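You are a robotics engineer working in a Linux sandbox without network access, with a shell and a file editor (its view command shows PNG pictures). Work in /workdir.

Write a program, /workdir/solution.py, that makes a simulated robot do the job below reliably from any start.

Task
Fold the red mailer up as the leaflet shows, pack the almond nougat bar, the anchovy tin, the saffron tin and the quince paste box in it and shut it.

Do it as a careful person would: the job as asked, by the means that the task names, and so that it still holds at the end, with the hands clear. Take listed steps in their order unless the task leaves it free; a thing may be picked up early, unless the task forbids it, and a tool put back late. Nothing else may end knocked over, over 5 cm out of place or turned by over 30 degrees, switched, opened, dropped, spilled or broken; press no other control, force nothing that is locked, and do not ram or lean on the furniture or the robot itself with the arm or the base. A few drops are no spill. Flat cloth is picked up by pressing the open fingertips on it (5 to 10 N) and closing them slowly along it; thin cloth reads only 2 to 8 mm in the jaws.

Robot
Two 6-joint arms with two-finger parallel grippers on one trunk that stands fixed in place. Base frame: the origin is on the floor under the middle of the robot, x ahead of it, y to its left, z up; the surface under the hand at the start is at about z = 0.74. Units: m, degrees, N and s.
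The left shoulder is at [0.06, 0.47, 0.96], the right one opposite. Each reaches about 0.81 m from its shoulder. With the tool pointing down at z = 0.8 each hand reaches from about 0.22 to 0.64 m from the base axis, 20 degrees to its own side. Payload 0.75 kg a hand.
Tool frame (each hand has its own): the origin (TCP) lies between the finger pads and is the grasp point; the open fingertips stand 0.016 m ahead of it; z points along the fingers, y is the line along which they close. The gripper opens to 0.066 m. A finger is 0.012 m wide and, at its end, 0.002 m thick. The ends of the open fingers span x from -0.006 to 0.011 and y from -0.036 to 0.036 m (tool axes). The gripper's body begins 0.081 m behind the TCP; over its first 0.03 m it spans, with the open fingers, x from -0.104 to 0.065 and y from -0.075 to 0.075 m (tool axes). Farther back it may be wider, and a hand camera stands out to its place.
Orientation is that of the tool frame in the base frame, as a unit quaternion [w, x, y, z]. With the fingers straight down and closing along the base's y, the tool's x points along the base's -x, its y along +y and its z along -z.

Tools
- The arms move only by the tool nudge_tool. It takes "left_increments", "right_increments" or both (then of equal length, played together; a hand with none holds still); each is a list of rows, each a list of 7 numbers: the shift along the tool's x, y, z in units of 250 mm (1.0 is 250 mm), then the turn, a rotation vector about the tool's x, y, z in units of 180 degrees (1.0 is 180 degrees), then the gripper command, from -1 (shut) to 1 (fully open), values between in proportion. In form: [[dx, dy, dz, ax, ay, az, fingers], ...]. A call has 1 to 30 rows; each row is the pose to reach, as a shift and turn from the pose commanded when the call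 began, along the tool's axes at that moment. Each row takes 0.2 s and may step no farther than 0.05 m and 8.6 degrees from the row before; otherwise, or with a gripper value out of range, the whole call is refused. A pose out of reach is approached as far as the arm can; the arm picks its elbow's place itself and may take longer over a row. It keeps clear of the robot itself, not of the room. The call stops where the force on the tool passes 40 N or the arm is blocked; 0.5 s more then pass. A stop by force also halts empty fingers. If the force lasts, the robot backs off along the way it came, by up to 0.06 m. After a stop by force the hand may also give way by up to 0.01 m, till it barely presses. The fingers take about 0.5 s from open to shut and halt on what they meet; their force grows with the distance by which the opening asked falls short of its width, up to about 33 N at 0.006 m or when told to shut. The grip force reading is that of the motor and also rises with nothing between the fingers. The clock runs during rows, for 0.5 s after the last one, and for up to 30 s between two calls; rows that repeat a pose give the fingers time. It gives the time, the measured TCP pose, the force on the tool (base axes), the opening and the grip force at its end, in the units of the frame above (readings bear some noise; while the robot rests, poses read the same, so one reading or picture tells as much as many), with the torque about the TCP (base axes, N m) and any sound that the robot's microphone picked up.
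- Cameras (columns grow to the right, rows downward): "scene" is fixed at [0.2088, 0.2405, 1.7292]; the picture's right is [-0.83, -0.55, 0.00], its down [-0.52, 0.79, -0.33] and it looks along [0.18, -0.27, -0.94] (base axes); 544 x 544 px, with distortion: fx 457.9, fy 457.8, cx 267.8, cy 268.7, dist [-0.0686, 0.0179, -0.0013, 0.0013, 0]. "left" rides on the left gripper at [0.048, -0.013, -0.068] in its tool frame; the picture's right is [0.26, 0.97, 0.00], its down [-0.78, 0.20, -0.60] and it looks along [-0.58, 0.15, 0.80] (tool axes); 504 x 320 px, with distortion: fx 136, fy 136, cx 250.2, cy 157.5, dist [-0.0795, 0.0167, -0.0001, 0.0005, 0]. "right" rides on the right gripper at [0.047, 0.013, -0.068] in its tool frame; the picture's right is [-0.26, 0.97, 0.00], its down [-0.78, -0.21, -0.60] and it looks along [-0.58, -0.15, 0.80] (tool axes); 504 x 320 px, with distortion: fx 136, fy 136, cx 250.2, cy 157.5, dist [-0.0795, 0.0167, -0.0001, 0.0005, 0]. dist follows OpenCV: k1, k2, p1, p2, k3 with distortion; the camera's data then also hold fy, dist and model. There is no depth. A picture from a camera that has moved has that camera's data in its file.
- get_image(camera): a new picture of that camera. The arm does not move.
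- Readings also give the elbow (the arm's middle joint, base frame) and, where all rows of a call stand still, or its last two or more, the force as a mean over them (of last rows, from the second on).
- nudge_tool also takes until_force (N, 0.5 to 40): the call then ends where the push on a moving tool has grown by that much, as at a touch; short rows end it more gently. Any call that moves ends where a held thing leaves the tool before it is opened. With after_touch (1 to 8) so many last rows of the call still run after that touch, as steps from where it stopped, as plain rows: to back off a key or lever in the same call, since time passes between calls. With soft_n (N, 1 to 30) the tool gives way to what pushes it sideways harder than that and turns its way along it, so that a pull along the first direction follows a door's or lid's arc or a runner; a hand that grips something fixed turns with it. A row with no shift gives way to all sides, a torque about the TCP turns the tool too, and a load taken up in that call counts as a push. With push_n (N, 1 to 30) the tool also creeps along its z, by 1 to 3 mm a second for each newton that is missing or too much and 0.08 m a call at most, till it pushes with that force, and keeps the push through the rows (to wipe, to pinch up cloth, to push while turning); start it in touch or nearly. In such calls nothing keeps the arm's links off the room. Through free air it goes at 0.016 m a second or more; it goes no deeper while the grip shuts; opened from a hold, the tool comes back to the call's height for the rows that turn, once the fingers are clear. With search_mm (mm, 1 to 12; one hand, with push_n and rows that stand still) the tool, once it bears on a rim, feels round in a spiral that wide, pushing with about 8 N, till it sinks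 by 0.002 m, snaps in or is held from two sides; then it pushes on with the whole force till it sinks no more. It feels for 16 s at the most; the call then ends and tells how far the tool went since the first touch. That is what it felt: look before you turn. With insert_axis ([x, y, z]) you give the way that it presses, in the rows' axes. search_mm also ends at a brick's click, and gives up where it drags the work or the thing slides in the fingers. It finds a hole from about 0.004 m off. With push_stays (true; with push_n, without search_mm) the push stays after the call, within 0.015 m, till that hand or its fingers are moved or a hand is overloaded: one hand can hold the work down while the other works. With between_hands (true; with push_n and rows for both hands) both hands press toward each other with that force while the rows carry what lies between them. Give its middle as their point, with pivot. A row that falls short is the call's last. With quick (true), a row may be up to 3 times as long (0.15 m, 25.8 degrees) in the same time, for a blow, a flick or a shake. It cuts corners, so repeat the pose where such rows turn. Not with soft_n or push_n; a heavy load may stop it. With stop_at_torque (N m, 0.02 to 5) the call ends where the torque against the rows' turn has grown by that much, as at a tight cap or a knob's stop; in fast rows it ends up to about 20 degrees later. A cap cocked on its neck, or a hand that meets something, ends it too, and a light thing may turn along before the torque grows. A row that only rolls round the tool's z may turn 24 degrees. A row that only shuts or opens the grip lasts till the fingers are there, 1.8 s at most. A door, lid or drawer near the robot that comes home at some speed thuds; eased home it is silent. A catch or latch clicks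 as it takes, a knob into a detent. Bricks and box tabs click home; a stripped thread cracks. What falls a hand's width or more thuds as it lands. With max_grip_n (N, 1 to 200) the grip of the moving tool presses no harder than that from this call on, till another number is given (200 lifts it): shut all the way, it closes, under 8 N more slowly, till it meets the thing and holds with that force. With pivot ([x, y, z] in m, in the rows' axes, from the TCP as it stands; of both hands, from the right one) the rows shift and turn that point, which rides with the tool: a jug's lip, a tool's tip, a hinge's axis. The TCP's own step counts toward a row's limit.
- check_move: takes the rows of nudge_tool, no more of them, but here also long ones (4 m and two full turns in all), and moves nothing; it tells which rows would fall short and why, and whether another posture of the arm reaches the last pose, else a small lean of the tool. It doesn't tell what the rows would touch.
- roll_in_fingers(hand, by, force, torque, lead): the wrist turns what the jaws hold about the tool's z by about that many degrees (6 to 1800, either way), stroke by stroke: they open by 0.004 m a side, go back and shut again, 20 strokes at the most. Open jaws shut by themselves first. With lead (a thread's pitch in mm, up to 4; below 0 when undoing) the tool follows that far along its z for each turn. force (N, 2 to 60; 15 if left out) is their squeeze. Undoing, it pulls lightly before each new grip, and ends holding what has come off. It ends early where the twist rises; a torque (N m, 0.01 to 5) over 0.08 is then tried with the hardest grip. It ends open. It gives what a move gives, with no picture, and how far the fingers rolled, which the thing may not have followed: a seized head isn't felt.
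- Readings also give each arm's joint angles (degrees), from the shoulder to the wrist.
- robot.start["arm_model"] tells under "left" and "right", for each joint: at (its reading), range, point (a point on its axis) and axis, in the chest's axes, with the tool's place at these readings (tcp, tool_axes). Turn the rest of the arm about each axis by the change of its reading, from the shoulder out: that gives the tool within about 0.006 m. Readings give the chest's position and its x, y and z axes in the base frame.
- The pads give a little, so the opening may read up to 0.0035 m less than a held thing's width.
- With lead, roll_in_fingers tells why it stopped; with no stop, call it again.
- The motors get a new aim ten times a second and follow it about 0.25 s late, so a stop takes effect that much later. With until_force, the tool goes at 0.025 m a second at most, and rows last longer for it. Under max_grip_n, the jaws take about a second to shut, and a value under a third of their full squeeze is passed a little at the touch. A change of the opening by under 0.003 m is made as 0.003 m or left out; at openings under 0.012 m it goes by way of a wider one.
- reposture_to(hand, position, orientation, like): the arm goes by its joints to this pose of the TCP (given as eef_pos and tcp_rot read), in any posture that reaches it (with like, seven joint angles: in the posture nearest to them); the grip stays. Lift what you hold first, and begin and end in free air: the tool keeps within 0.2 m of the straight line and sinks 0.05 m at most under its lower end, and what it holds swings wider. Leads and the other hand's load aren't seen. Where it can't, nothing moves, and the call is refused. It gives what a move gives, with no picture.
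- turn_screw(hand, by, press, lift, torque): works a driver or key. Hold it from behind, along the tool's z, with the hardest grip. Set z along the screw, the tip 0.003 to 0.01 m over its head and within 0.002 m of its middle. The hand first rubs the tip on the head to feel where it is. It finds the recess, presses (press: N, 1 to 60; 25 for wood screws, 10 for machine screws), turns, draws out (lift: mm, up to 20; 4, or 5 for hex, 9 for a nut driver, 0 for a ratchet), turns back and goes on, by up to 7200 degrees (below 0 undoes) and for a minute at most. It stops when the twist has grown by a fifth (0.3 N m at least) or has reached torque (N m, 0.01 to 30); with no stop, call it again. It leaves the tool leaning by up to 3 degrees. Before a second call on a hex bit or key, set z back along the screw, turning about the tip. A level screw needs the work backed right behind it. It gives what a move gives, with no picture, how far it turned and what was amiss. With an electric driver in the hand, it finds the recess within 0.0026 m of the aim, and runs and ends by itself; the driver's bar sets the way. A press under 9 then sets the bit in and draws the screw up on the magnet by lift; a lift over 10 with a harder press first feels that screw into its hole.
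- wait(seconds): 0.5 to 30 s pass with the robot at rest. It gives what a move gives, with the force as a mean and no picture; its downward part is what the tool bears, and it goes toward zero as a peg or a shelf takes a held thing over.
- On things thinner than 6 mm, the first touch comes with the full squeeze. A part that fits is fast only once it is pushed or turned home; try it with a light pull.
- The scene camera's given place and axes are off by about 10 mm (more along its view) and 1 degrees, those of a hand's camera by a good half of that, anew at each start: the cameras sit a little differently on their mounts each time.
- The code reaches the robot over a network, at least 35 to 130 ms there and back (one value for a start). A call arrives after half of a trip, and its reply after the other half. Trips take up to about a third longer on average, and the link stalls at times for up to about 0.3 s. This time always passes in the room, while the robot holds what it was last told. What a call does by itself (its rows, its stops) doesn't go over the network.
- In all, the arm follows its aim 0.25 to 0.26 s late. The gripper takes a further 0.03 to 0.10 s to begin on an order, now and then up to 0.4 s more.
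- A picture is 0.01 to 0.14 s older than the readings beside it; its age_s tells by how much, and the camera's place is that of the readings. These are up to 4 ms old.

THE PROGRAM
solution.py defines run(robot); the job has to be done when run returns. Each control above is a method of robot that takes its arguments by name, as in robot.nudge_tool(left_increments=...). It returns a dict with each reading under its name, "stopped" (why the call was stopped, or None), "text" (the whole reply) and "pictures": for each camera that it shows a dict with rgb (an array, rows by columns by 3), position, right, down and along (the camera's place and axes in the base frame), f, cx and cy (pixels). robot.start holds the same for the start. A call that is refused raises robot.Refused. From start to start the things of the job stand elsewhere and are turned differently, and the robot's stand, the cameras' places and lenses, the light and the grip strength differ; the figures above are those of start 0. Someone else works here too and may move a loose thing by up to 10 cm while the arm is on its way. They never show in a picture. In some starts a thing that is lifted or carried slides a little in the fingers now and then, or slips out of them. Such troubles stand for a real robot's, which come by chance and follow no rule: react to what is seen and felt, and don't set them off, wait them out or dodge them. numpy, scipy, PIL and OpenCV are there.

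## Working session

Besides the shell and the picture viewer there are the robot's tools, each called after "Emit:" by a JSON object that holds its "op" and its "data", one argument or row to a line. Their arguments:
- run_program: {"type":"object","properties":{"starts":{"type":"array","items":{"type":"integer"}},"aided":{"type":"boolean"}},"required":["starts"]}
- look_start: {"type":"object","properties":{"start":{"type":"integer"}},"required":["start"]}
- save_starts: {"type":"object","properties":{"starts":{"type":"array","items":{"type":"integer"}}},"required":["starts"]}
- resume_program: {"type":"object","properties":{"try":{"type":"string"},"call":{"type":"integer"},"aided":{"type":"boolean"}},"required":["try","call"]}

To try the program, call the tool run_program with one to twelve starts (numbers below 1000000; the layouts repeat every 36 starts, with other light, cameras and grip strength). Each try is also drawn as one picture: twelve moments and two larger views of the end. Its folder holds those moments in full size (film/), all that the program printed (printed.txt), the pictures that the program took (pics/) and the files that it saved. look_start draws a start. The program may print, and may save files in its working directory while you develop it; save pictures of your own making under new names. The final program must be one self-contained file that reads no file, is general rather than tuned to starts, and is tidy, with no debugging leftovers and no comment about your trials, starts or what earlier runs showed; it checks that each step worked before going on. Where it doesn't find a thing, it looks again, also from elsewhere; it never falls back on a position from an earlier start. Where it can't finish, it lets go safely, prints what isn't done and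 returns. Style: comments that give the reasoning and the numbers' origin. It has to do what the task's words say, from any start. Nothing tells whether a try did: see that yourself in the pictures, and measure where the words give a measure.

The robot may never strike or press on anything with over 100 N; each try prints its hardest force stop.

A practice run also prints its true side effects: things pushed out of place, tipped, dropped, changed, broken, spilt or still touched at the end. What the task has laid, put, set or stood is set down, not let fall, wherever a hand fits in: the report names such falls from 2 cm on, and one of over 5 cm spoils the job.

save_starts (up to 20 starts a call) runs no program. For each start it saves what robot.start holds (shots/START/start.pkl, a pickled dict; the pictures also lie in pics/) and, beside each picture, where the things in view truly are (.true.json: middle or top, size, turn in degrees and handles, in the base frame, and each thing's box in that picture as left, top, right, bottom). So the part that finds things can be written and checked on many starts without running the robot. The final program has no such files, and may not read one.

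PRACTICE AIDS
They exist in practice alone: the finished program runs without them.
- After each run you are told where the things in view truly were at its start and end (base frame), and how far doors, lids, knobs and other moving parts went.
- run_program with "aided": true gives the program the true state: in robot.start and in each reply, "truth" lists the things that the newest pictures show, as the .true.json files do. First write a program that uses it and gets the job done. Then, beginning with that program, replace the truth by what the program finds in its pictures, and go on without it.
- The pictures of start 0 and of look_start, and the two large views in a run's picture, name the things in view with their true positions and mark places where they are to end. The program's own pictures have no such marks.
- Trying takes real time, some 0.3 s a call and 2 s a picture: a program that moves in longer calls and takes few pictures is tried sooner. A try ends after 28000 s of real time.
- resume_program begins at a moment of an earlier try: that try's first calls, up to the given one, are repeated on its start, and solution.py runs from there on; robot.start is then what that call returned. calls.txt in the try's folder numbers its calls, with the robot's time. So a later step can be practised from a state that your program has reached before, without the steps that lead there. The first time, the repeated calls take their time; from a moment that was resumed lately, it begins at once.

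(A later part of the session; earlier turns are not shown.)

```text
truly, parts that move: red mailer right outer wall turns from 90 (shut) to 0 (open) degrees: -0 at the start, -0.5 to 90.5 on the way, 89.6 at the end; red mailer right back ear turns from 90 (shut) to 0 (open) degrees: 0 at the start, -13.4 to 164.2 on the way, 89.5 at the end; red mailer right wall top turns from 90 (shut) to 0 (open) degrees: 0 at the start, -0.2 to 99.1 on the way, 81.4 at the end; red mailer right inner wall turns from 90 (shut) to 0 (open) degrees: 0 at the start, 0 to 110 on the way, 97.8 at the end; red mailer back wall turns from 90 (shut) to 0 (open) degrees: -0 at the start, -0.1 to 148.1 on the way, 91.2 at the end; red mailer right front ear turns from 90 (shut) to 0 (open) degrees: -0 at the start, -13.4 to 161.7 on the way, 89.5 at the end; red mailer right lid wing turns from 90 (shut) to 0 (open) degrees: 0 at the start, 0 to 172 on the way, 92.2 at the end; red mailer front wall turns from 90 (shut) to 0 (open) degrees: 0 at the start, 0 to 148 on the way, 89.2 at the end
done

start 233: the program ran to its end; ended at 1258 s after 588 calls; force stops 4, the hardest at 40 N; side effects: treat tray was pushed out of place; picture: runs/056_start233/film.png
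truly, at the start (base frame, m): red mailer middle [0.345, 0.259, 0.741], turned -91.0 degrees; almond nougat bar middle [0.517, -0.239, 0.752], turned -95.0 degrees; red mailer inside top [0.349, 0.258, 0.743], turned -91.0 degrees; anchovy tin middle [0.439, -0.233, 0.752], turned -95.0 degrees; saffron tin middle [0.342, -0.183, 0.752], turned -5.0 degrees; quince paste box middle [0.336, -0.267, 0.752], turned -5.0 degrees; red mailer right front ear middle [0.257, 0.139, 0.741], turned to -0.0 degrees (shut 90.0, open 0.0); black treats tray middle [0.419, -0.231, 0.746], turned -95.0 degrees; red mailer right wall top middle [0.343, 0.099, 0.741], turned to 0.0 degrees (shut 90.0, open 0.0); red mailer right inner wall middle [0.342, 0.067, 0.741], turned to 0.0 degrees (shut 90.0, open 0.0); red mailer right outer wall middle [0.343, 0.131, 0.741], turned to -0.0 degrees (shut 90.0, open 0.0); red mailer right back ear middle [0.43, 0.136, 0.741], turned to 0.0 degrees (shut 90.0, open 0.0); red mailer front wall middle [0.257, 0.26, 0.741], turned to 0.0 degrees (shut 90.0, open 0.0); red mailer back wall middle [0.433, 0.257, 0.741], turned to -0.0 degrees (shut 90.0, open 0.0); red mailer right lid wing middle [0.519, 0.148, 0.741], turned to 0.0 degrees (shut 90.0, open 0.0); red mailer left front ear middle [0.26, 0.381, 0.741], turned to -0.0 degrees (shut 90.0, open 0.0)
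truly, at the end (base frame, m): red mailer middle [0.346, 0.052, 0.741], turned -94.0 degrees; almond nougat bar middle [0.343, 0.075, 0.751], turned -94.0 degrees; anchovy tin middle [0.344, 0.07, 0.768], turned 86.0 degrees; saffron tin middle [0.339, -0.006, 0.784], turned 86.0 degrees; quince paste box middle [0.349, 0.105, 0.785], turned 84.0 degrees; red mailer left lid wing middle [0.368, 0.138, 0.845], turned to 87.7 degrees (shut 90.0, open 0.0); red mailer left wall top middle [0.353, 0.147, 0.8], turned to 77.7 degrees (shut 90.0, open 0.0); red mailer left outer wall middle [0.353, 0.15, 0.771], turned to 89.7 degrees (shut 90.0, open 0.0); red mailer left inner wall middle [0.352, 0.143, 0.772], turned to 102.5 degrees (shut 90.0, open 0.0); red mailer left front ear middle [0.32, 0.149, 0.769], turned to 89.5 degrees (shut 90.0, open 0.0); red mailer tuck flap middle [0.335, 0.052, 0.899], turned to 80.7 degrees (shut 90.0, open 0.0); red mailer lid middle [0.382, 0.049, 0.852], turned to 22.4 degrees (shut 90.0, open 0.0); red mailer front wall middle [0.287, 0.056, 0.77], turned to 89.4 degrees (shut 90.0, open 0.0); red mailer right lid wing middle [0.356, -0.034, 0.845], turned to 96.0 degrees (shut 90.0, open 0.0); red mailer right inner wall middle [0.34, -0.024, 0.786], turned to 73.3 degrees (shut 90.0, open 0.0); red mailer right wall top middle [0.339, -0.049, 0.801], turned to 59.8 degrees (shut 90.0, open 0.0)
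truly, parts that move: red mailer right front ear turns from 90 (shut) to 0 (open) degrees: -0 at the start, -12.5 to 163.5 on the way, 89.5 at the end; red mailer right wall top turns from 90 (shut) to 0 (open) degrees: 0 at the start, -0.4 to 98.4 on the way, 59.8 at the end; red mailer right inner wall turns from 90 (shut) to 0 (open) degrees: 0 at the start, 0 to 110.7 on the way, 73.3 at the end; red mailer right outer wall turns from 90 (shut) to 0 (open) degrees: -0 at the start, -0.6 to 90.5 on the way, 89.6 at the end; red mailer right back ear turns from 90 (shut) to 0 (open) degrees: 0 at the start, -11.7 to 163.5 on the way, 89.5 at the end; red mailer front wall turns from 90 (shut) to 0 (open) degrees: 0 at the start, -0.3 to 147.3 on the way, 89.4 at the end; red mailer back wall turns from 90 (shut) to 0 (open) degrees: -0 at the start, -0.1 to 146.5 on the way, 90.4 at the end; red mailer right lid wing turns from 90 (shut) to 0 (open) degrees: 0 at the start, 0 to 172 on the way, 96 at the end
shutting the lid: stopped in row 10 (left hand): the force on the tool passed its limit at 40 N (the readings are from after the stop); the commanded pose is now the measured one
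shutting the lid: stopped in row 4 (left hand): the force on the tool passed its limit at 40 N (the readings are from after the stop); the commanded pose is now the measured one
shutting the lid: stopped in row 2 (left hand): the force on the tool passed its limit at 40 N (the readings are from after the stop); the commanded pose is now the measured one
shutting the lid: stopped in row 5 (left hand): the force on the tool passed its limit at 40 N (the readings are from after the stop); the commanded pose is now the measured one

start 235: the program ran to its end; ended at 1174 s after 534 calls; force stops 0; side effects: saffron tin was let fall 3 cm into its place; picture: runs/056_start235/film.png
truly, at the start (base frame, m): red mailer middle [0.347, 0.119, 0.741], turned -94.0 degrees; almond nougat bar middle [0.309, -0.321, 0.752], turned 115.0 degrees; red mailer inside top [0.351, 0.118, 0.743], turned -94.0 degrees; anchovy tin middle [0.38, -0.288, 0.752], turned 115.0 degrees; saffron tin middle [0.488, -0.283, 0.752], turned -155.0 degrees; quince paste box middle [0.453, -0.207, 0.752], turned -155.0 degrees; red mailer right outer wall middle [0.338, -0.009, 0.741], turned to -0.0 degrees (shut 90.0, open 0.0); black treats tray middle [0.398, -0.279, 0.746], turned 115.0 degrees; red mailer right wall top middle [0.336, -0.041, 0.741], turned to 0.0 degrees (shut 90.0, open 0.0); red mailer right back ear middle [0.425, -0.008, 0.741], turned to 0.0 degrees (shut 90.0, open 0.0); red mailer right front ear middle [0.252, 0.004, 0.741], turned to -0.0 degrees (shut 90.0, open 0.0); red mailer right inner wall middle [0.333, -0.073, 0.741], turned to 0.0 degrees (shut 90.0, open 0.0); red mailer back wall middle [0.435, 0.112, 0.741], turned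 to -0.0 degrees (shut 90.0, open 0.0); red mailer front wall middle [0.259, 0.125, 0.741], turned to 0.0 degrees (shut 90.0, open 0.0); red mailer right lid wing middle [0.514, -0.002, 0.741], turned to 0.0 degrees (shut 90.0, open 0.0); red mailer lid middle [0.521, 0.106, 0.741], turned to -0.0 degrees (shut 90.0, open 0.0)
truly, at the end (base frame, m): red mailer middle [0.384, -0.022, 0.741], turned -101.0 degrees; red mailer left wall top middle [0.402, 0.072, 0.8], turned to 81.4 degrees (shut 90.0, open 0.0); red mailer left lid wing middle [0.397, 0.063, 0.788], turned to 94.8 degrees (shut 90.0, open 0.0); red mailer left outer wall middle [0.403, 0.075, 0.771], turned to 89.6 degrees (shut 90.0, open 0.0); red mailer tuck flap middle [0.33, -0.011, 0.793], turned to 97.6 degrees (shut 90.0, open 0.0); red mailer lid middle [0.386, -0.022, 0.809], turned to 79.9 degrees (shut 90.0, open 0.0); red mailer front wall middle [0.326, -0.011, 0.77], turned to 89.3 degrees (shut 90.0, open 0.0); red mailer back wall middle [0.442, -0.033, 0.771], turned to 90.4 degrees (shut 90.0, open 0.0); red mailer right lid wing middle [0.365, -0.107, 0.788], turned to 88.7 degrees (shut 90.0, open 0.0); red mailer right wall top middle [0.366, -0.115, 0.8], turned to 84.0 degrees (shut 90.0, open 0.0); black treats tray middle [0.398, -0.279, 0.746], turned 115.0 degrees; red mailer right outer wall middle [0.366, -0.118, 0.771], turned to 89.5 degrees (shut 90.0, open 0.0); mailer leaflet middle [0.762, 0.224, 0.873], turned -71.0 degrees
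truly, parts that move: red mailer right outer wall turns from 90 (shut) to 0 (open) degrees: -0 at the start, -0.6 to 90.5 on the way, 89.5 at the end; red mailer right wall top turns from 90 (shut) to 0 (open) degrees: 0 at the start, -0.3 to 99.3 on the way, 84 at the end; red mailer right back ear turns from 90 (shut) to 0 (open) degrees: 0 at the start, -13.5 to 164.8 on the way, 89.5 at the end; red mailer right front ear turns from 90 (shut) to 0 (open) degrees: -0 at the start, -13.4 to 162.7 on the way, 89.5 at the end; red mailer right inner wall turns from 90 (shut) to 0 (open) degrees: 0 at the start, 0 to 110.6 on the way, 95.2 at the end; red mailer back wall turns from 90 (shut) to 0 (open) degrees: -0 at the start, -0 to 148 on the way, 90.4 at the end; red mailer front wall turns from 90 (shut) to 0 (open) degrees: 0 at the start, -0.3 to 147.8 on the way, 89.3 at the end; red mailer right lid wing turns from 90 (shut) to 0 (open) degrees: 0 at the start, 0 to 165.8 on the way, 88.7 at the end
folding the right back ear in: the mailer isn't where it was

start 236: the program ran to its end; ended at 247 s after 112 calls; force stops 0; side effects: none; picture: runs/056_start236/film.png
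truly, at the start (base frame, m): red mailer middle [0.342, 0.151, 0.741], turned -75.0 degrees; almond nougat bar middle [0.388, -0.214, 0.752], turned 3.0 degrees; red mailer inside top [0.346, 0.152, 0.743], turned -75.0 degrees; anchovy tin middle [0.391, -0.292, 0.752], turned 3.0 degrees; saffron tin middle [0.354, -0.394, 0.752], turned 93.0 degrees; quince paste box middle [0.437, -0.39, 0.752], turned 93.0 degrees; black treats tray middle [0.392, -0.312, 0.746], turned 3.0 degrees; red mailer right front ear middle [0.29, 0.012, 0.741], turned to -0.0 degrees (shut 90.0, open 0.0); red mailer front wall middle [0.257, 0.129, 0.741], turned to 0.0 degrees (shut 90.0, open 0.0); red mailer right outer wall middle [0.375, 0.028, 0.741], turned to -0.0 degrees (shut 90.0, open 0.0); red mailer right wall top middle [0.384, -0.003, 0.741], turned to 0.0 degrees (shut 90.0, open 0.0); red mailer right inner wall middle [0.392, -0.034, 0.741], turned to 0.0 degrees (shut 90.0, open 0.0); red mailer right back ear middle [0.457, 0.057, 0.741], turned to 0.0 degrees (shut 90.0, open 0.0); red mailer back wall middle [0.427, 0.174, 0.741], turned to -0.0 degrees (shut 90.0, open 0.0); red mailer left front ear middle [0.227, 0.246, 0.741], turned to -0.0 degrees (shut 90.0, open 0.0); red mailer left outer wall middle [0.309, 0.274, 0.741], turned to -0.0 degrees (shut 90.0, open 0.0)
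truly, at the end (base frame, m): red mailer middle [0.342, 0.151, 0.741], turned -75.0 degrees; almond nougat bar middle [0.388, -0.214, 0.752], turned 3.0 degrees; red mailer inside top [0.346, 0.152, 0.743], turned -75.0 degrees; anchovy tin middle [0.391, -0.292, 0.752], turned 3.0 degrees; saffron tin middle [0.354, -0.394, 0.752], turned 93.0 degrees; quince paste box middle [0.437, -0.39, 0.752], turned 93.0 degrees; red mailer left inner wall middle [0.292, 0.336, 0.741], turned to 0.0 degrees (shut 90.0, open 0.0); red mailer left wall top middle [0.3, 0.306, 0.741], turned to 0.0 degrees (shut 90.0, open 0.0); black treats tray middle [0.392, -0.312, 0.746], turned 3.0 degrees; red mailer left outer wall middle [0.309, 0.274, 0.741], turned to -0.0 degrees (shut 90.0, open 0.0); red mailer left back ear middle [0.394, 0.291, 0.741], turned to 0.0 degrees (shut 90.0, open 0.0); red mailer left front ear middle [0.227, 0.246, 0.741], turned to -0.0 degrees (shut 90.0, open 0.0); red mailer left lid wing middle [0.483, 0.302, 0.741], turned to 0.0 degrees (shut 90.0, open 0.0); red mailer back wall middle [0.427, 0.174, 0.741], turned to -0.0 degrees (shut 90.0, open 0.0); red mailer front wall middle [0.257, 0.129, 0.741], turned to 0.0 degrees (shut 90.0, open 0.0); red mailer lid middle [0.511, 0.197, 0.741], turned to -0.0 degrees (shut 90.0, open 0.0)
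truly, parts that move: red mailer right front ear turns from 90 (shut) to 0 (open) degrees: -0 at the start, -0 to -0 on the way, -0 at the end; red mailer front wall turns from 90 (shut) to 0 (open) degrees: 0 at the start, 0 to 0 on the way, 0 at the end; red mailer right outer wall turns from 90 (shut) to 0 (open) degrees: -0 at the start, -0 to -0 on the way, -0 at the end; red mailer right wall top turns from 90 (shut) to 0 (open) degrees: 0 at the start, 0 to 0 on the way, 0 at the end; red mailer right inner wall turns from 90 (shut) to 0 (open) degrees: 0 at the start, 0 to 0 on the way, 0 at the end; red mailer right back ear turns from 90 (shut) to 0 (open) degrees: 0 at the start, 0 to 0 on the way, 0 at the end; red mailer back wall turns from 90 (shut) to 0 (open) degrees: -0 at the start, -0 to -0 on the way, -0 at the end; red mailer left front ear turns from 90 (shut) to 0 (open) degrees: -0 at the start, -0 to -0 on the way, -0 at the end
Not done: ["everything, because the flat mailer wasn't found"]

start 238: the program ran to its end; ended at 1261 s after 553 calls; force stops 0; side effects: none; picture: runs/056_start238/film.png
truly, at the start (base frame, m): red mailer middle [0.302, 0.229, 0.741], turned -97.0 degrees; almond nougat bar middle [0.531, -0.132, 0.752], turned -90.0 degrees; red mailer inside top [0.306, 0.228, 0.743], turned -97.0 degrees; anchovy tin middle [0.453, -0.132, 0.752], turned -90.0 degrees; saffron tin middle [0.353, -0.091, 0.752], turned 0.0 degrees; quince paste box middle [0.353, -0.175, 0.752], turned 0.0 degrees; red mailer back wall middle [0.39, 0.219, 0.741], turned to -0.0 degrees (shut 90.0, open 0.0); black treats tray middle [0.433, -0.132, 0.746], turned -90.0 degrees; red mailer right back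 ear middle [0.374, 0.099, 0.741], turned to 0.0 degrees (shut 90.0, open 0.0); red mailer lid middle [0.475, 0.209, 0.741], turned to -0.0 degrees (shut 90.0, open 0.0); red mailer right outer wall middle [0.287, 0.102, 0.741], turned to -0.0 degrees (shut 90.0, open 0.0); red mailer right lid wing middle [0.464, 0.101, 0.741], turned to 0.0 degrees (shut 90.0, open 0.0); red mailer left back ear middle [0.402, 0.339, 0.741], turned to 0.0 degrees (shut 90.0, open 0.0); red mailer right wall top middle [0.283, 0.07, 0.741], turned to 0.0 degrees (shut 90.0, open 0.0); red mailer front wall middle [0.215, 0.239, 0.741], turned to 0.0 degrees (shut 90.0, open 0.0); red mailer left outer wall middle [0.317, 0.355, 0.741], turned to -0.0 degrees (shut 90.0, open 0.0)
truly, at the end (base frame, m): red mailer middle [0.346, 0.03, 0.836], turned -89.0 degrees; almond nougat bar middle [0.256, -0.066, 0.759], turned -62.0 degrees; red mailer inside top [0.35, 0.029, 0.837], turned -89.0 degrees; anchovy tin middle [0.347, -0.079, 0.765], turned -88.0 degrees; saffron tin middle [0.337, -0.148, 0.752], turned 2.0 degrees; quince paste box middle [0.34, -0.189, 0.752], turned 2.0 degrees; red mailer tuck flap middle [0.476, -0.12, 0.879], turned to 80.4 degrees (shut 90.0, open 0.0); red mailer left lid wing middle [0.434, -0.053, 0.956], turned to 74.3 degrees (shut 90.0, open 0.0); black treats tray middle [0.417, -0.138, 0.746], turned -87.0 degrees; red mailer left outer wall middle [0.345, 0.028, 0.939], turned to 89.6 degrees (shut 90.0, open 0.0); red mailer left inner wall middle [0.345, 0.025, 0.932], turned to 97.8 degrees (shut 90.0, open 0.0); red mailer right lid wing middle [0.435, -0.102, 0.784], turned to 92.7 degrees (shut 90.0, open 0.0); red mailer lid middle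 [0.448, -0.063, 0.863], turned to -47.7 degrees (shut 90.0, open 0.0); red mailer left wall top middle [0.345, -0.001, 0.944], turned to 81.4 degrees (shut 90.0, open 0.0); red mailer right wall top middle [0.346, -0.052, 0.76], turned to 81.4 degrees (shut 90.0, open 0.0); red mailer front wall middle [0.286, 0.002, 0.843], turned to 89.5 degrees (shut 90.0, open 0.0)
truly, parts that move: red mailer back wall turns from 90 (shut) to 0 (open) degrees: -0 at the start, -0.1 to 143.5 on the way, 89.5 at the end; red mailer right back ear turns from 90 (shut) to 0 (open) degrees: 0 at the start, -6 to 162.9 on the way, 89.5 at the end; red mailer lid turns from 90 (shut) to 0 (open) degrees: -0 at the start, -87.6 to 3 on the way, -47.7 at the end; red mailer right outer wall turns from 90 (shut) to 0 (open) degrees: -0 at the start, -0.6 to 90.5 on the way, 89.6 at the end; red mailer right lid wing turns from 90 (shut) to 0 (open) degrees: 0 at the start, 0 to 164.6 on the way, 92.7 at the end; red mailer left back ear turns from 90 (shut) to 0 (open) degrees: 0 at the start, -23.6 to 162.6 on the way, 89.5 at the end; red mailer right wall top turns from 90 (shut) to 0 (open) degrees: 0 at the start, -0.2 to 99.1 on the way, 81.4 at the end; red mailer front wall turns from 90 (shut) to 0 (open) degrees: 0 at the start, -1 to 142.8 on the way, 89.5 at the end
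packing the almond nougat bar: the almond nougat bar isn't where it was
packing the almond nougat bar: the almond nougat bar isn't where it was
packing the anchovy tin: the anchovy tin isn't where it was
finding the mailer: the mailer wasn't found
finding the mailer: the mailer wasn't found
finding the mailer: the mailer wasn't found
Not done: ['folding the tuck flap in']

start 239: the program ran to its end; ended at 1139 s after 530 calls; force stops 0; side effects: none; picture: runs/056_start239/film.png
truly, at the start (base frame, m): red mailer middle [0.304, 0.226, 0.741], turned -91.0 degrees; almond nougat bar middle [0.328, -0.223, 0.752], turned 91.0 degrees; red mailer inside top [0.308, 0.226, 0.743], turned -91.0 degrees; anchovy tin middle [0.406, -0.222, 0.752], turned 91.0 degrees; saffron tin middle [0.507, -0.262, 0.752], turned -179.0 degrees; quince paste box middle [0.505, -0.178, 0.752], turned -179.0 degrees; red mailer right outer wall middle [0.301, 0.099, 0.741], turned to -0.0 degrees (shut 90.0, open 0.0); red mailer right back ear middle [0.388, 0.103, 0.741], turned to 0.0 degrees (shut 90.0, open 0.0); red mailer right wall top middle [0.3, 0.066, 0.741], turned to 0.0 degrees (shut 90.0, open 0.0); black treats tray middle [0.426, -0.221, 0.746], turned 91.0 degrees; red mailer right inner wall middle [0.3, 0.034, 0.741], turned to 0.0 degrees (shut 90.0, open 0.0); red mailer right front ear middle [0.214, 0.107, 0.741], turned to -0.0 degrees (shut 90.0, open 0.0); red mailer back wall middle [0.392, 0.224, 0.741], turned to -0.0 degrees (shut 90.0, open 0.0); red mailer right lid wing middle [0.477, 0.114, 0.741], turned to 0.0 degrees (shut 90.0, open 0.0); red mailer front wall middle [0.216, 0.228, 0.741], turned to 0.0 degrees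 (shut 90.0, open 0.0); red mailer lid middle [0.478, 0.222, 0.741], turned to -0.0 degrees (shut 90.0, open 0.0)
truly, at the end (base frame, m): red mailer left wall top middle [0.341, 0.157, 0.8], turned to 81.3 degrees (shut 90.0, open 0.0); black treats tray middle [0.442, -0.253, 0.746], turned 102.0 degrees; red mailer left outer wall middle [0.341, 0.16, 0.771], turned to 89.6 degrees (shut 90.0, open 0.0); red mailer left inner wall middle [0.34, 0.153, 0.772], turned to 97.9 degrees (shut 90.0, open 0.0); red mailer left lid wing middle [0.34, 0.148, 0.776], turned to 92.1 degrees (shut 90.0, open 0.0); red mailer lid middle [0.331, 0.062, 0.797], turned to 91.1 degrees (shut 90.0, open 0.0); red mailer front wall middle [0.272, 0.068, 0.77], turned to 89.2 degrees (shut 90.0, open 0.0); red mailer tuck flap middle [0.275, 0.068, 0.769], turned to 88.5 degrees (shut 90.0, open 0.0); red mailer right wall top middle [0.321, -0.033, 0.8], turned to 80.8 degrees (shut 90.0, open 0.0); red mailer back wall middle [0.389, 0.056, 0.771], turned to 91.2 degrees (shut 90.0, open 0.0); red mailer right outer wall middle [0.321, -0.036, 0.771], turned to 89.6 degrees (shut 90.0, open 0.0)
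truly, parts that move: red mailer right outer wall turns from 90 (shut) to 0 (open) degrees: -0 at the start, -0.5 to 90.5 on the way, 89.6 at the end; red mailer right back ear turns from 90 (shut) to 0 (open) degrees: 0 at the start, -1.2 to 169 on the way, 89.5 at the end; red mailer right wall top turns from 90 (shut) to 0 (open) degrees: 0 at the start, -0.3 to 98.6 on the way, 80.8 at the end; red mailer right inner wall turns from 90 (shut) to 0 (open) degrees: 0 at the start, 0 to 110.6 on the way, 98.4 at the end; red mailer right front ear turns from 90 (shut) to 0 (open) degrees: -0 at the start, -23.3 to 162.7 on the way, 89.5 at the end; red mailer back wall turns from 90 (shut) to 0 (open) degrees: -0 at the start, -0.2 to 140.9 on the way, 91.2 at the end; red mailer right lid wing turns from 90 (shut) to 0 (open) degrees: 0 at the start, 0 to 166.2 on the way, 95.1 at the end; red mailer front wall turns from 90 (shut) to 0 (open) degrees: 0 at the start, -0.3 to 146.3 on the way, 89.2 at the end
done

start 242: the program ran to its end; ended at 1296 s after 598 calls; force stops 0; side effects: treat tray was pushed out of place; picture: runs/056_start242/film.png
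truly, at the start (base frame, m): red mailer middle [0.303, 0.205, 0.741], turned -93.0 degrees; almond nougat bar middle [0.341, -0.208, 0.752], turned 95.0 degrees; red mailer inside top [0.307, 0.204, 0.743], turned -93.0 degrees; anchovy tin middle [0.419, -0.201, 0.752], turned 95.0 degrees; saffron tin middle [0.522, -0.234, 0.752], turned -175.0 degrees; quince paste box middle [0.514, -0.15, 0.752], turned -175.0 degrees; black treats tray middle [0.439, -0.199, 0.746], turned 95.0 degrees; red mailer right outer wall middle [0.296, 0.077, 0.741], turned to -0.0 degrees (shut 90.0, open 0.0); red mailer right back ear middle [0.383, 0.079, 0.741], turned to 0.0 degrees (shut 90.0, open 0.0); red mailer right wall top middle [0.294, 0.045, 0.741], turned to 0.0 degrees (shut 90.0, open 0.0); red mailer right inner wall middle [0.292, 0.013, 0.741], turned to 0.0 degrees (shut 90.0, open 0.0); red mailer back wall middle [0.391, 0.2, 0.741], turned to -0.0 degrees (shut 90.0, open 0.0); red mailer right front ear middle [0.21, 0.088, 0.741], turned to -0.0 degrees (shut 90.0, open 0.0); red mailer right lid wing middle [0.472, 0.087, 0.741], turned to 0.0 degrees (shut 90.0, open 0.0); red mailer front wall middle [0.215, 0.209, 0.741], turned to 0.0 degrees (shut 90.0, open 0.0); red mailer lid middle [0.477, 0.195, 0.741], turned to -0.0 degrees (shut 90.0, open 0.0)
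truly, at the end (base frame, m): black treats tray middle [0.455, -0.254, 0.746], turned 106.0 degrees; red mailer right wall top middle [0.373, -0.146, 0.8], turned to 85.0 degrees (shut 90.0, open 0.0); red mailer right outer wall middle [0.372, -0.15, 0.771], turned to 89.6 degrees (shut 90.0, open 0.0); red mailer right inner wall middle [0.373, -0.143, 0.772], turned to 95.5 degrees (shut 90.0, open 0.0); red mailer lid middle [0.39, -0.053, 0.799], turned to 89.0 degrees (shut 90.0, open 0.0); red mailer tuck flap middle [0.334, -0.043, 0.774], turned to 90.6 degrees (shut 90.0, open 0.0); red mailer front wall middle [0.331, -0.042, 0.77], turned to 89.2 degrees (shut 90.0, open 0.0); red mailer left wall top middle [0.406, 0.041, 0.8], turned to 87.5 degrees (shut 90.0, open 0.0); red mailer back wall middle [0.447, -0.063, 0.771], turned to 91.1 degrees (shut 90.0, open 0.0)
truly, parts that move: red mailer right outer wall turns from 90 (shut) to 0 (open) degrees: -0 at the start, -0.6 to 90.5 on the way, 89.6 at the end; red mailer right back ear turns from 90 (shut) to 0 (open) degrees: 0 at the start, -11.7 to 160.9 on the way, 89.5 at the end; red mailer right wall top turns from 90 (shut) to 0 (open) degrees: 0 at the start, -0.3 to 99.2 on the way, 85 at the end; red mailer right inner wall turns from 90 (shut) to 0 (open) degrees: 0 at the start, 0 to 111 on the way, 95.5 at the end; red mailer back wall turns from 90 (shut) to 0 (open) degrees: -0 at the start, -0 to 146.6 on the way, 91.1 at the end; red mailer right front ear turns from 90 (shut) to 0 (open) degrees: -0 at the start, -11.7 to 166 on the way, 89.5 at the end; red mailer right lid wing turns from 90 (shut) to 0 (open) degrees: 0 at the start, 0 to 172 on the way, 87.7 at the end; red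 mailer front wall turns from 90 (shut) to 0 (open) degrees: 0 at the start, 0 to 147.1 on the way, 89.2 at the end
packing the quince paste box: stopped in row 10 (right hand): the held thing left the tool; the commanded pose is now the measured one
shutting the lid: the left hand can't reach [ 0.338 -0.047  0.938]
done

start 244: the program ran to its end; ended at 1192 s after 540 calls; force stops 0; side effects: almond nougat bar was let fall 3 cm into its place; picture: runs/056_start244/film.png
truly, at the start (base frame, m): red mailer middle [0.361, 0.202, 0.741], turned -93.0 degrees; almond nougat bar middle [0.534, -0.181, 0.752], turned -72.0 degrees; red mailer inside top [0.365, 0.202, 0.743], turned -93.0 degrees; anchovy tin middle [0.46, -0.205, 0.752], turned -72.0 degrees; saffron tin middle [0.352, -0.195, 0.752], turned 18.0 degrees; quince paste box middle [0.378, -0.275, 0.752], turned 18.0 degrees; red mailer right outer wall middle [0.355, 0.075, 0.741], turned to -0.0 degrees (shut 90.0, open 0.0); red mailer right front ear middle [0.268, 0.085, 0.741], turned to -0.0 degrees (shut 90.0, open 0.0); red mailer right wall top middle [0.353, 0.042, 0.741], turned to 0.0 degrees (shut 90.0, open 0.0); red mailer right inner wall middle [0.352, 0.011, 0.741], turned to 0.0 degrees (shut 90.0, open 0.0); red mailer front wall middle [0.273, 0.206, 0.741], turned to 0.0 degrees (shut 90.0, open 0.0); red mailer right back ear middle [0.442, 0.077, 0.741], turned to 0.0 degrees (shut 90.0, open 0.0); red mailer back wall middle [0.449, 0.198, 0.741], turned to -0.0 degrees (shut 90.0, open 0.0); black treats tray middle [0.441, -0.211, 0.746], turned -72.0 degrees; red mailer right lid wing middle [0.531, 0.085, 0.741], turned to 0.0 degrees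 (shut 90.0, open 0.0); red mailer left front ear middle [0.28, 0.327, 0.741], turned to -0.0 degrees (shut 90.0, open 0.0)
truly, at the end (base frame, m): red mailer middle [0.356, 0.003, 0.741], turned -96.0 degrees; red mailer left wall top middle [0.366, 0.098, 0.8], turned to 82.4 degrees (shut 90.0, open 0.0); red mailer left lid wing middle [0.362, 0.089, 0.788], turned to 93.0 degrees (shut 90.0, open 0.0); red mailer left outer wall middle [0.366, 0.101, 0.771], turned to 89.6 degrees (shut 90.0, open 0.0); red mailer lid middle [0.358, 0.003, 0.809], turned to 80.2 degrees (shut 90.0, open 0.0); red mailer tuck flap middle [0.301, 0.009, 0.792], turned to 97.4 degrees (shut 90.0, open 0.0); red mailer front wall middle [0.297, 0.009, 0.77], turned to 89.3 degrees (shut 90.0, open 0.0); red mailer back wall middle [0.414, -0.003, 0.771], turned to 90.6 degrees (shut 90.0, open 0.0); red mailer right lid wing middle [0.345, -0.08, 0.788], turned to 100.2 degrees (shut 90.0, open 0.0); red mailer right wall top middle [0.346, -0.092, 0.8], turned to 82.2 degrees (shut 90.0, open 0.0); red mailer right outer wall middle [0.346, -0.095, 0.771], turned to 89.6 degrees (shut 90.0, open 0.0); black treats tray middle [0.441, -0.211, 0.746], turned -72.0 degrees
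truly, parts that move: red mailer right outer wall turns from 90 (shut) to 0 (open) degrees: -0 at the start, -0.6 to 90.5 on the way, 89.6 at the end; red mailer right front ear turns from 90 (shut) to 0 (open) degrees: -0 at the start, -11.8 to 163.8 on the way, 89.5 at the end; red mailer right wall top turns from 90 (shut) to 0 (open) degrees: 0 at the start, -0.3 to 98.7 on the way, 82.2 at the end; red mailer right inner wall turns from 90 (shut) to 0 (open) degrees: 0 at the start, -1.3 to 110.9 on the way, 97.1 at the end; red mailer front wall turns from 90 (shut) to 0 (open) degrees: 0 at the start, -0.6 to 146.9 on the way, 89.3 at the end; red mailer right back ear turns from 90 (shut) to 0 (open) degrees: 0 at the start, -13.4 to 162.7 on the way, 89.5 at the end; red mailer back wall turns from 90 (shut) to 0 (open) degrees: -0 at the start, -0.2 to 147.7 on the way, 90.6 at the end; red mailer right lid wing turns from 90 (shut) to 0 (open) degrees: 0 at the start, 0 to 168.9 on the way, 100.2 at the end

start 249: the program ran to its end; ended at 1163 s after 529 calls; force stops 0; side effects: none; picture: runs/056_start249/film.png
truly, at the start (base frame, m): red mailer middle [0.3, 0.201, 0.741], turned -89.0 degrees; almond nougat bar middle [0.329, -0.101, 0.752], turned 12.0 degrees; red mailer inside top [0.304, 0.201, 0.743], turned -89.0 degrees; anchovy tin middle [0.345, -0.178, 0.752], turned 12.0 degrees; saffron tin middle [0.325, -0.284, 0.752], turned 102.0 degrees; quince paste box middle [0.407, -0.267, 0.752], turned 102.0 degrees; red mailer right back ear middle [0.388, 0.081, 0.741], turned to 0.0 degrees (shut 90.0, open 0.0); red mailer back wall middle [0.389, 0.202, 0.741], turned to -0.0 degrees (shut 90.0,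 open 0.0); red mailer right lid wing middle [0.477, 0.095, 0.741], turned to 0.0 degrees (shut 90.0, open 0.0); red mailer lid middle [0.475, 0.203, 0.741], turned to -0.0 degrees (shut 90.0, open 0.0); red mailer right outer wall middle [0.302, 0.074, 0.741], turned to -0.0 degrees (shut 90.0, open 0.0); red mailer right wall top middle [0.302, 0.041, 0.741], turned to 0.0 degrees (shut 90.0, open 0.0); red mailer right inner wall middle [0.302, 0.01, 0.741], turned to 0.0 degrees (shut 90.0, open 0.0); red mailer tuck flap middle [0.558, 0.204, 0.741], turned to -0.0 degrees (shut 90.0, open 0.0); red mailer right front ear middle [0.215, 0.079, 0.741], turned to -0.0 degrees (shut 90.0, open 0.0); red mailer left back ear middle [0.386, 0.323, 0.741], turned to 0.0 degrees (shut 90.0, open 0.0)
truly, at the end (base frame, m): red mailer middle [0.347, 0.076, 0.741], turned -94.0 degrees; almond nougat bar middle [0.347, 0.075, 0.751], turned 86.0 degrees; red mailer inside top [0.351, 0.075, 0.743], turned -94.0 degrees; anchovy tin middle [0.347, 0.076, 0.768], turned 85.0 degrees; saffron tin middle [0.325, -0.284, 0.752], turned 102.0 degrees; quince paste box middle [0.407, -0.267, 0.752], turned 102.0 degrees; red mailer left wall top middle [0.354, 0.171, 0.8], turned to 81.1 degrees (shut 90.0, open 0.0); red mailer left front ear middle [0.321, 0.173, 0.769], turned to 89.5 degrees (shut 90.0, open 0.0); red mailer left outer wall middle [0.355, 0.174, 0.771], turned to 89.6 degrees (shut 90.0, open 0.0); red mailer left inner wall middle [0.354, 0.167, 0.772], turned to 98.1 degrees (shut 90.0, open 0.0); red mailer left lid wing middle [0.446, 0.155, 0.852], turned to 91.5 degrees (shut 90.0, open 0.0); red mailer left back ear middle [0.387, 0.168, 0.769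], turned to 89.5 degrees (shut 90.0, open 0.0); red mailer front wall middle [0.288, 0.08, 0.77], turned to 89.5 degrees (shut 90.0, open 0.0); red mailer lid middle [0.452, 0.068, 0.835], turned to -52.0 degrees (shut 90.0, open 0.0); red mailer back wall middle [0.406, 0.071, 0.771], turned to 89.6 degrees (shut 90.0, open 0.0); red mailer tuck flap middle [0.485, 0.066, 0.892], turned to 80.5 degrees (shut 90.0, open 0.0)
truly, parts that move: red mailer right back ear turns from 90 (shut) to 0 (open) degrees: 0 at the start, -10.7 to 164.9 on the way, 89.5 at the end; red mailer back wall turns from 90 (shut) to 0 (open) degrees: -0 at the start, -0 to 146 on the way, 89.6 at the end; red mailer right lid wing turns from 90 (shut) to 0 (open) degrees: 0 at the start, 0 to 169 on the way, 96.7 at the end; red mailer lid turns from 90 (shut) to 0 (open) degrees: -0 at the start, -86.9 to 3.7 on the way, -52 at the end; red mailer right outer wall turns from 90 (shut) to 0 (open) degrees: -0 at the start, -0.6 to 90.6 on the way, 89.6 at the end; red mailer right wall top turns from 90 (shut) to 0 (open) degrees: 0 at the start, -0.3 to 98.7 on the way, 80.2 at the end; red mailer right inner wall turns from 90 (shut) to 0 (open) degrees: 0 at the start, 0 to 111.5 on the way, 99 at the end; red mailer tuck flap turns from 90 (shut) to 0 (open) degrees: -0 at the start, -0 to 136 on the way, 80.5 at the end
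packing the saffron tin: the saffron tin isn't where it was
packing the saffron tin: the saffron tin isn't where it was
packing the saffron tin: the saffron tin isn't where it was
packing the saffron tin: the saffron tin isn't where it was
packing the saffron tin: the saffron tin isn't where it was
packing the saffron tin: the saffron tin isn't where it was
packing the saffron tin: the saffron tin isn't where it was

start 247: the program ran to its end; ended at 1441 s after 650 calls; force stops 0; side effects: none; picture: runs/056_start247/film.png
truly, at the start (base frame, m): red mailer middle [0.41, 0.284, 0.741], turned -89.0 degrees; almond nougat bar middle [0.563, -0.169, 0.752], turned -116.0 degrees; red mailer inside top [0.414, 0.284, 0.743], turned -89.0 degrees; anchovy tin middle [0.493, -0.134, 0.752], turned -116.0 degrees; saffron tin middle [0.421, -0.053, 0.752], turned -26.0 degrees; quince paste box middle [0.384, -0.128, 0.752], turned -26.0 degrees; black treats tray middle [0.475, -0.126, 0.746], turned -116.0 degrees; red mailer right front ear middle [0.326, 0.161, 0.741], turned to -0.0 degrees (shut 90.0, open 0.0); red mailer right inner wall middle [0.414, 0.092, 0.741], turned to 0.0 degrees (shut 90.0, open 0.0); red mailer right outer wall middle [0.413, 0.156, 0.741], turned to -0.0 degrees (shut 90.0, open 0.0); red mailer right wall top middle [0.413, 0.124, 0.741], turned to 0.0 degrees (shut 90.0, open 0.0); red mailer front wall middle [0.323, 0.282, 0.741], turned to 0.0 degrees (shut 90.0, open 0.0); red mailer right back ear middle [0.499, 0.164, 0.741], turned to 0.0 degrees (shut 90.0, open 0.0); red mailer back wall middle [0.498, 0.285, 0.741], turned to -0.0 degrees (shut 90.0, open 0.0); red mailer left front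 ear middle [0.321, 0.403, 0.741], turned to -0.0 degrees (shut 90.0, open 0.0); red mailer left outer wall middle [0.408, 0.411, 0.741], turned to -0.0 degrees (shut 90.0, open 0.0)
truly, at the end (base frame, m): red mailer middle [0.284, 0.162, 0.741], turned -90.0 degrees; red mailer inside top [0.288, 0.162, 0.743], turned -90.0 degrees; red mailer left wall top middle [0.283, 0.257, 0.8], turned to 81.4 degrees (shut 90.0, open 0.0); red mailer left lid wing middle [0.28, 0.25, 0.789], turned to 88.6 degrees (shut 90.0, open 0.0); red mailer left outer wall middle [0.283, 0.261, 0.771], turned to 89.6 degrees (shut 90.0, open 0.0); red mailer lid middle [0.285, 0.162, 0.809], turned to 79.1 degrees (shut 90.0, open 0.0); red mailer back wall middle [0.343, 0.162, 0.771], turned to 91.0 degrees (shut 90.0, open 0.0); red mailer tuck flap middle [0.228, 0.162, 0.794], turned to 98.3 degrees (shut 90.0, open 0.0); red mailer front wall middle [0.225, 0.162, 0.77], turned to 89.1 degrees (shut 90.0, open 0.0); red mailer right lid wing middle [0.281, 0.075, 0.789], turned to 88.7 degrees (shut 90.0, open 0.0); red mailer right wall top middle [0.285, 0.067, 0.799], turned to 93.7 degrees (shut 90.0, open 0.0); red mailer right outer wall middle [0.285, 0.063, 0.771], turned to 89.5 degrees (shut 90.0, open 0.0); black treats tray middle [0.475, -0.125, 0.746], turned -116.0 degrees
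truly, parts that move: red mailer right front ear turns from 90 (shut) to 0 (open) degrees: -0 at the start, -13.3 to 164 on the way, 89.5 at the end; red mailer right inner wall turns from 90 (shut) to 0 (open) degrees: 0 at the start, 0 to 110.6 on the way, 85.4 at the end; red mailer right outer wall turns from 90 (shut) to 0 (open) degrees: -0 at the start, -0.6 to 90.5 on the way, 89.5 at the end; red mailer right wall top turns from 90 (shut) to 0 (open) degrees: 0 at the start, -0.2 to 99.2 on the way, 93.7 at the end; red mailer front wall turns from 90 (shut) to 0 (open) degrees: 0 at the start, 0 to 147.7 on the way, 89.1 at the end; red mailer right back ear turns from 90 (shut) to 0 (open) degrees: 0 at the start, -13.4 to 172 on the way, 89.5 at the end; red mailer back wall turns from 90 (shut) to 0 (open) degrees: -0 at the start, -0.2 to 148 on the way, 91 at the end; red mailer left front ear turns from 90 (shut) to 0 (open) degrees: -0 at the start, -33.2 to 165.9 on the way, 89.5 at the end
shutting the lid: a pose was out of reach
shutting the lid: a pose was out of reach
```

```bash
cd /workdir && ls && wc -l p/*.py && cat tr.sh && ls runs | tail -15
```

```text
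dry.py
dryall.sh
exp
mk.py
p
p_045
p_053
p_054
p_055
p_056
pics
pv.py
runs
shots
solution.py
src
start0
tr.sh
v
     8 p/00_head.py
    68 p/10_math.py
   136 p/20_arm.py
   132 p/30_move.py
   158 p/40_mailer.py
   209 p/50_view.py
   118 p/55_items.py
   167 p/60_watch.py
   445 p/70_fold.py
   329 p/80_pack.py
   198 p/90_job.py
  1968 total
#!/bin/bash
# tr.sh RUN START [FROM [TO]]: compact trace
f=$(ls -d /workdir/runs/$1*start$2)/dev.txt
grep -v "NOTE.*stops so far': '[^']*'}$" $f | grep -v "NOTE.*stopped in row\|^snap\|left the tool" | sed 's/the force on the tool passed its limit//; s/(the reading.*//; s/; the commanded pose.*//; s/stopped in //; s/ box / /; s/z \[0.744, 0.76[01]*\] tilt 0//' | awk -v a=${3:-0} -v b=${4:-99999} '{ if (match($0,/[#>][0-9]+/)) n=substr($0,RSTART+1,RLENGTH-1)+0; if (n>=a && n<=b) print }' | cut -c1-170
055_start210
055_start212
055_start215
056_start217
056_start225
056_start227
056_start233
056_start235
056_start236
056_start238
056_start239
056_start242
056_start244
056_start247
056_start249
```

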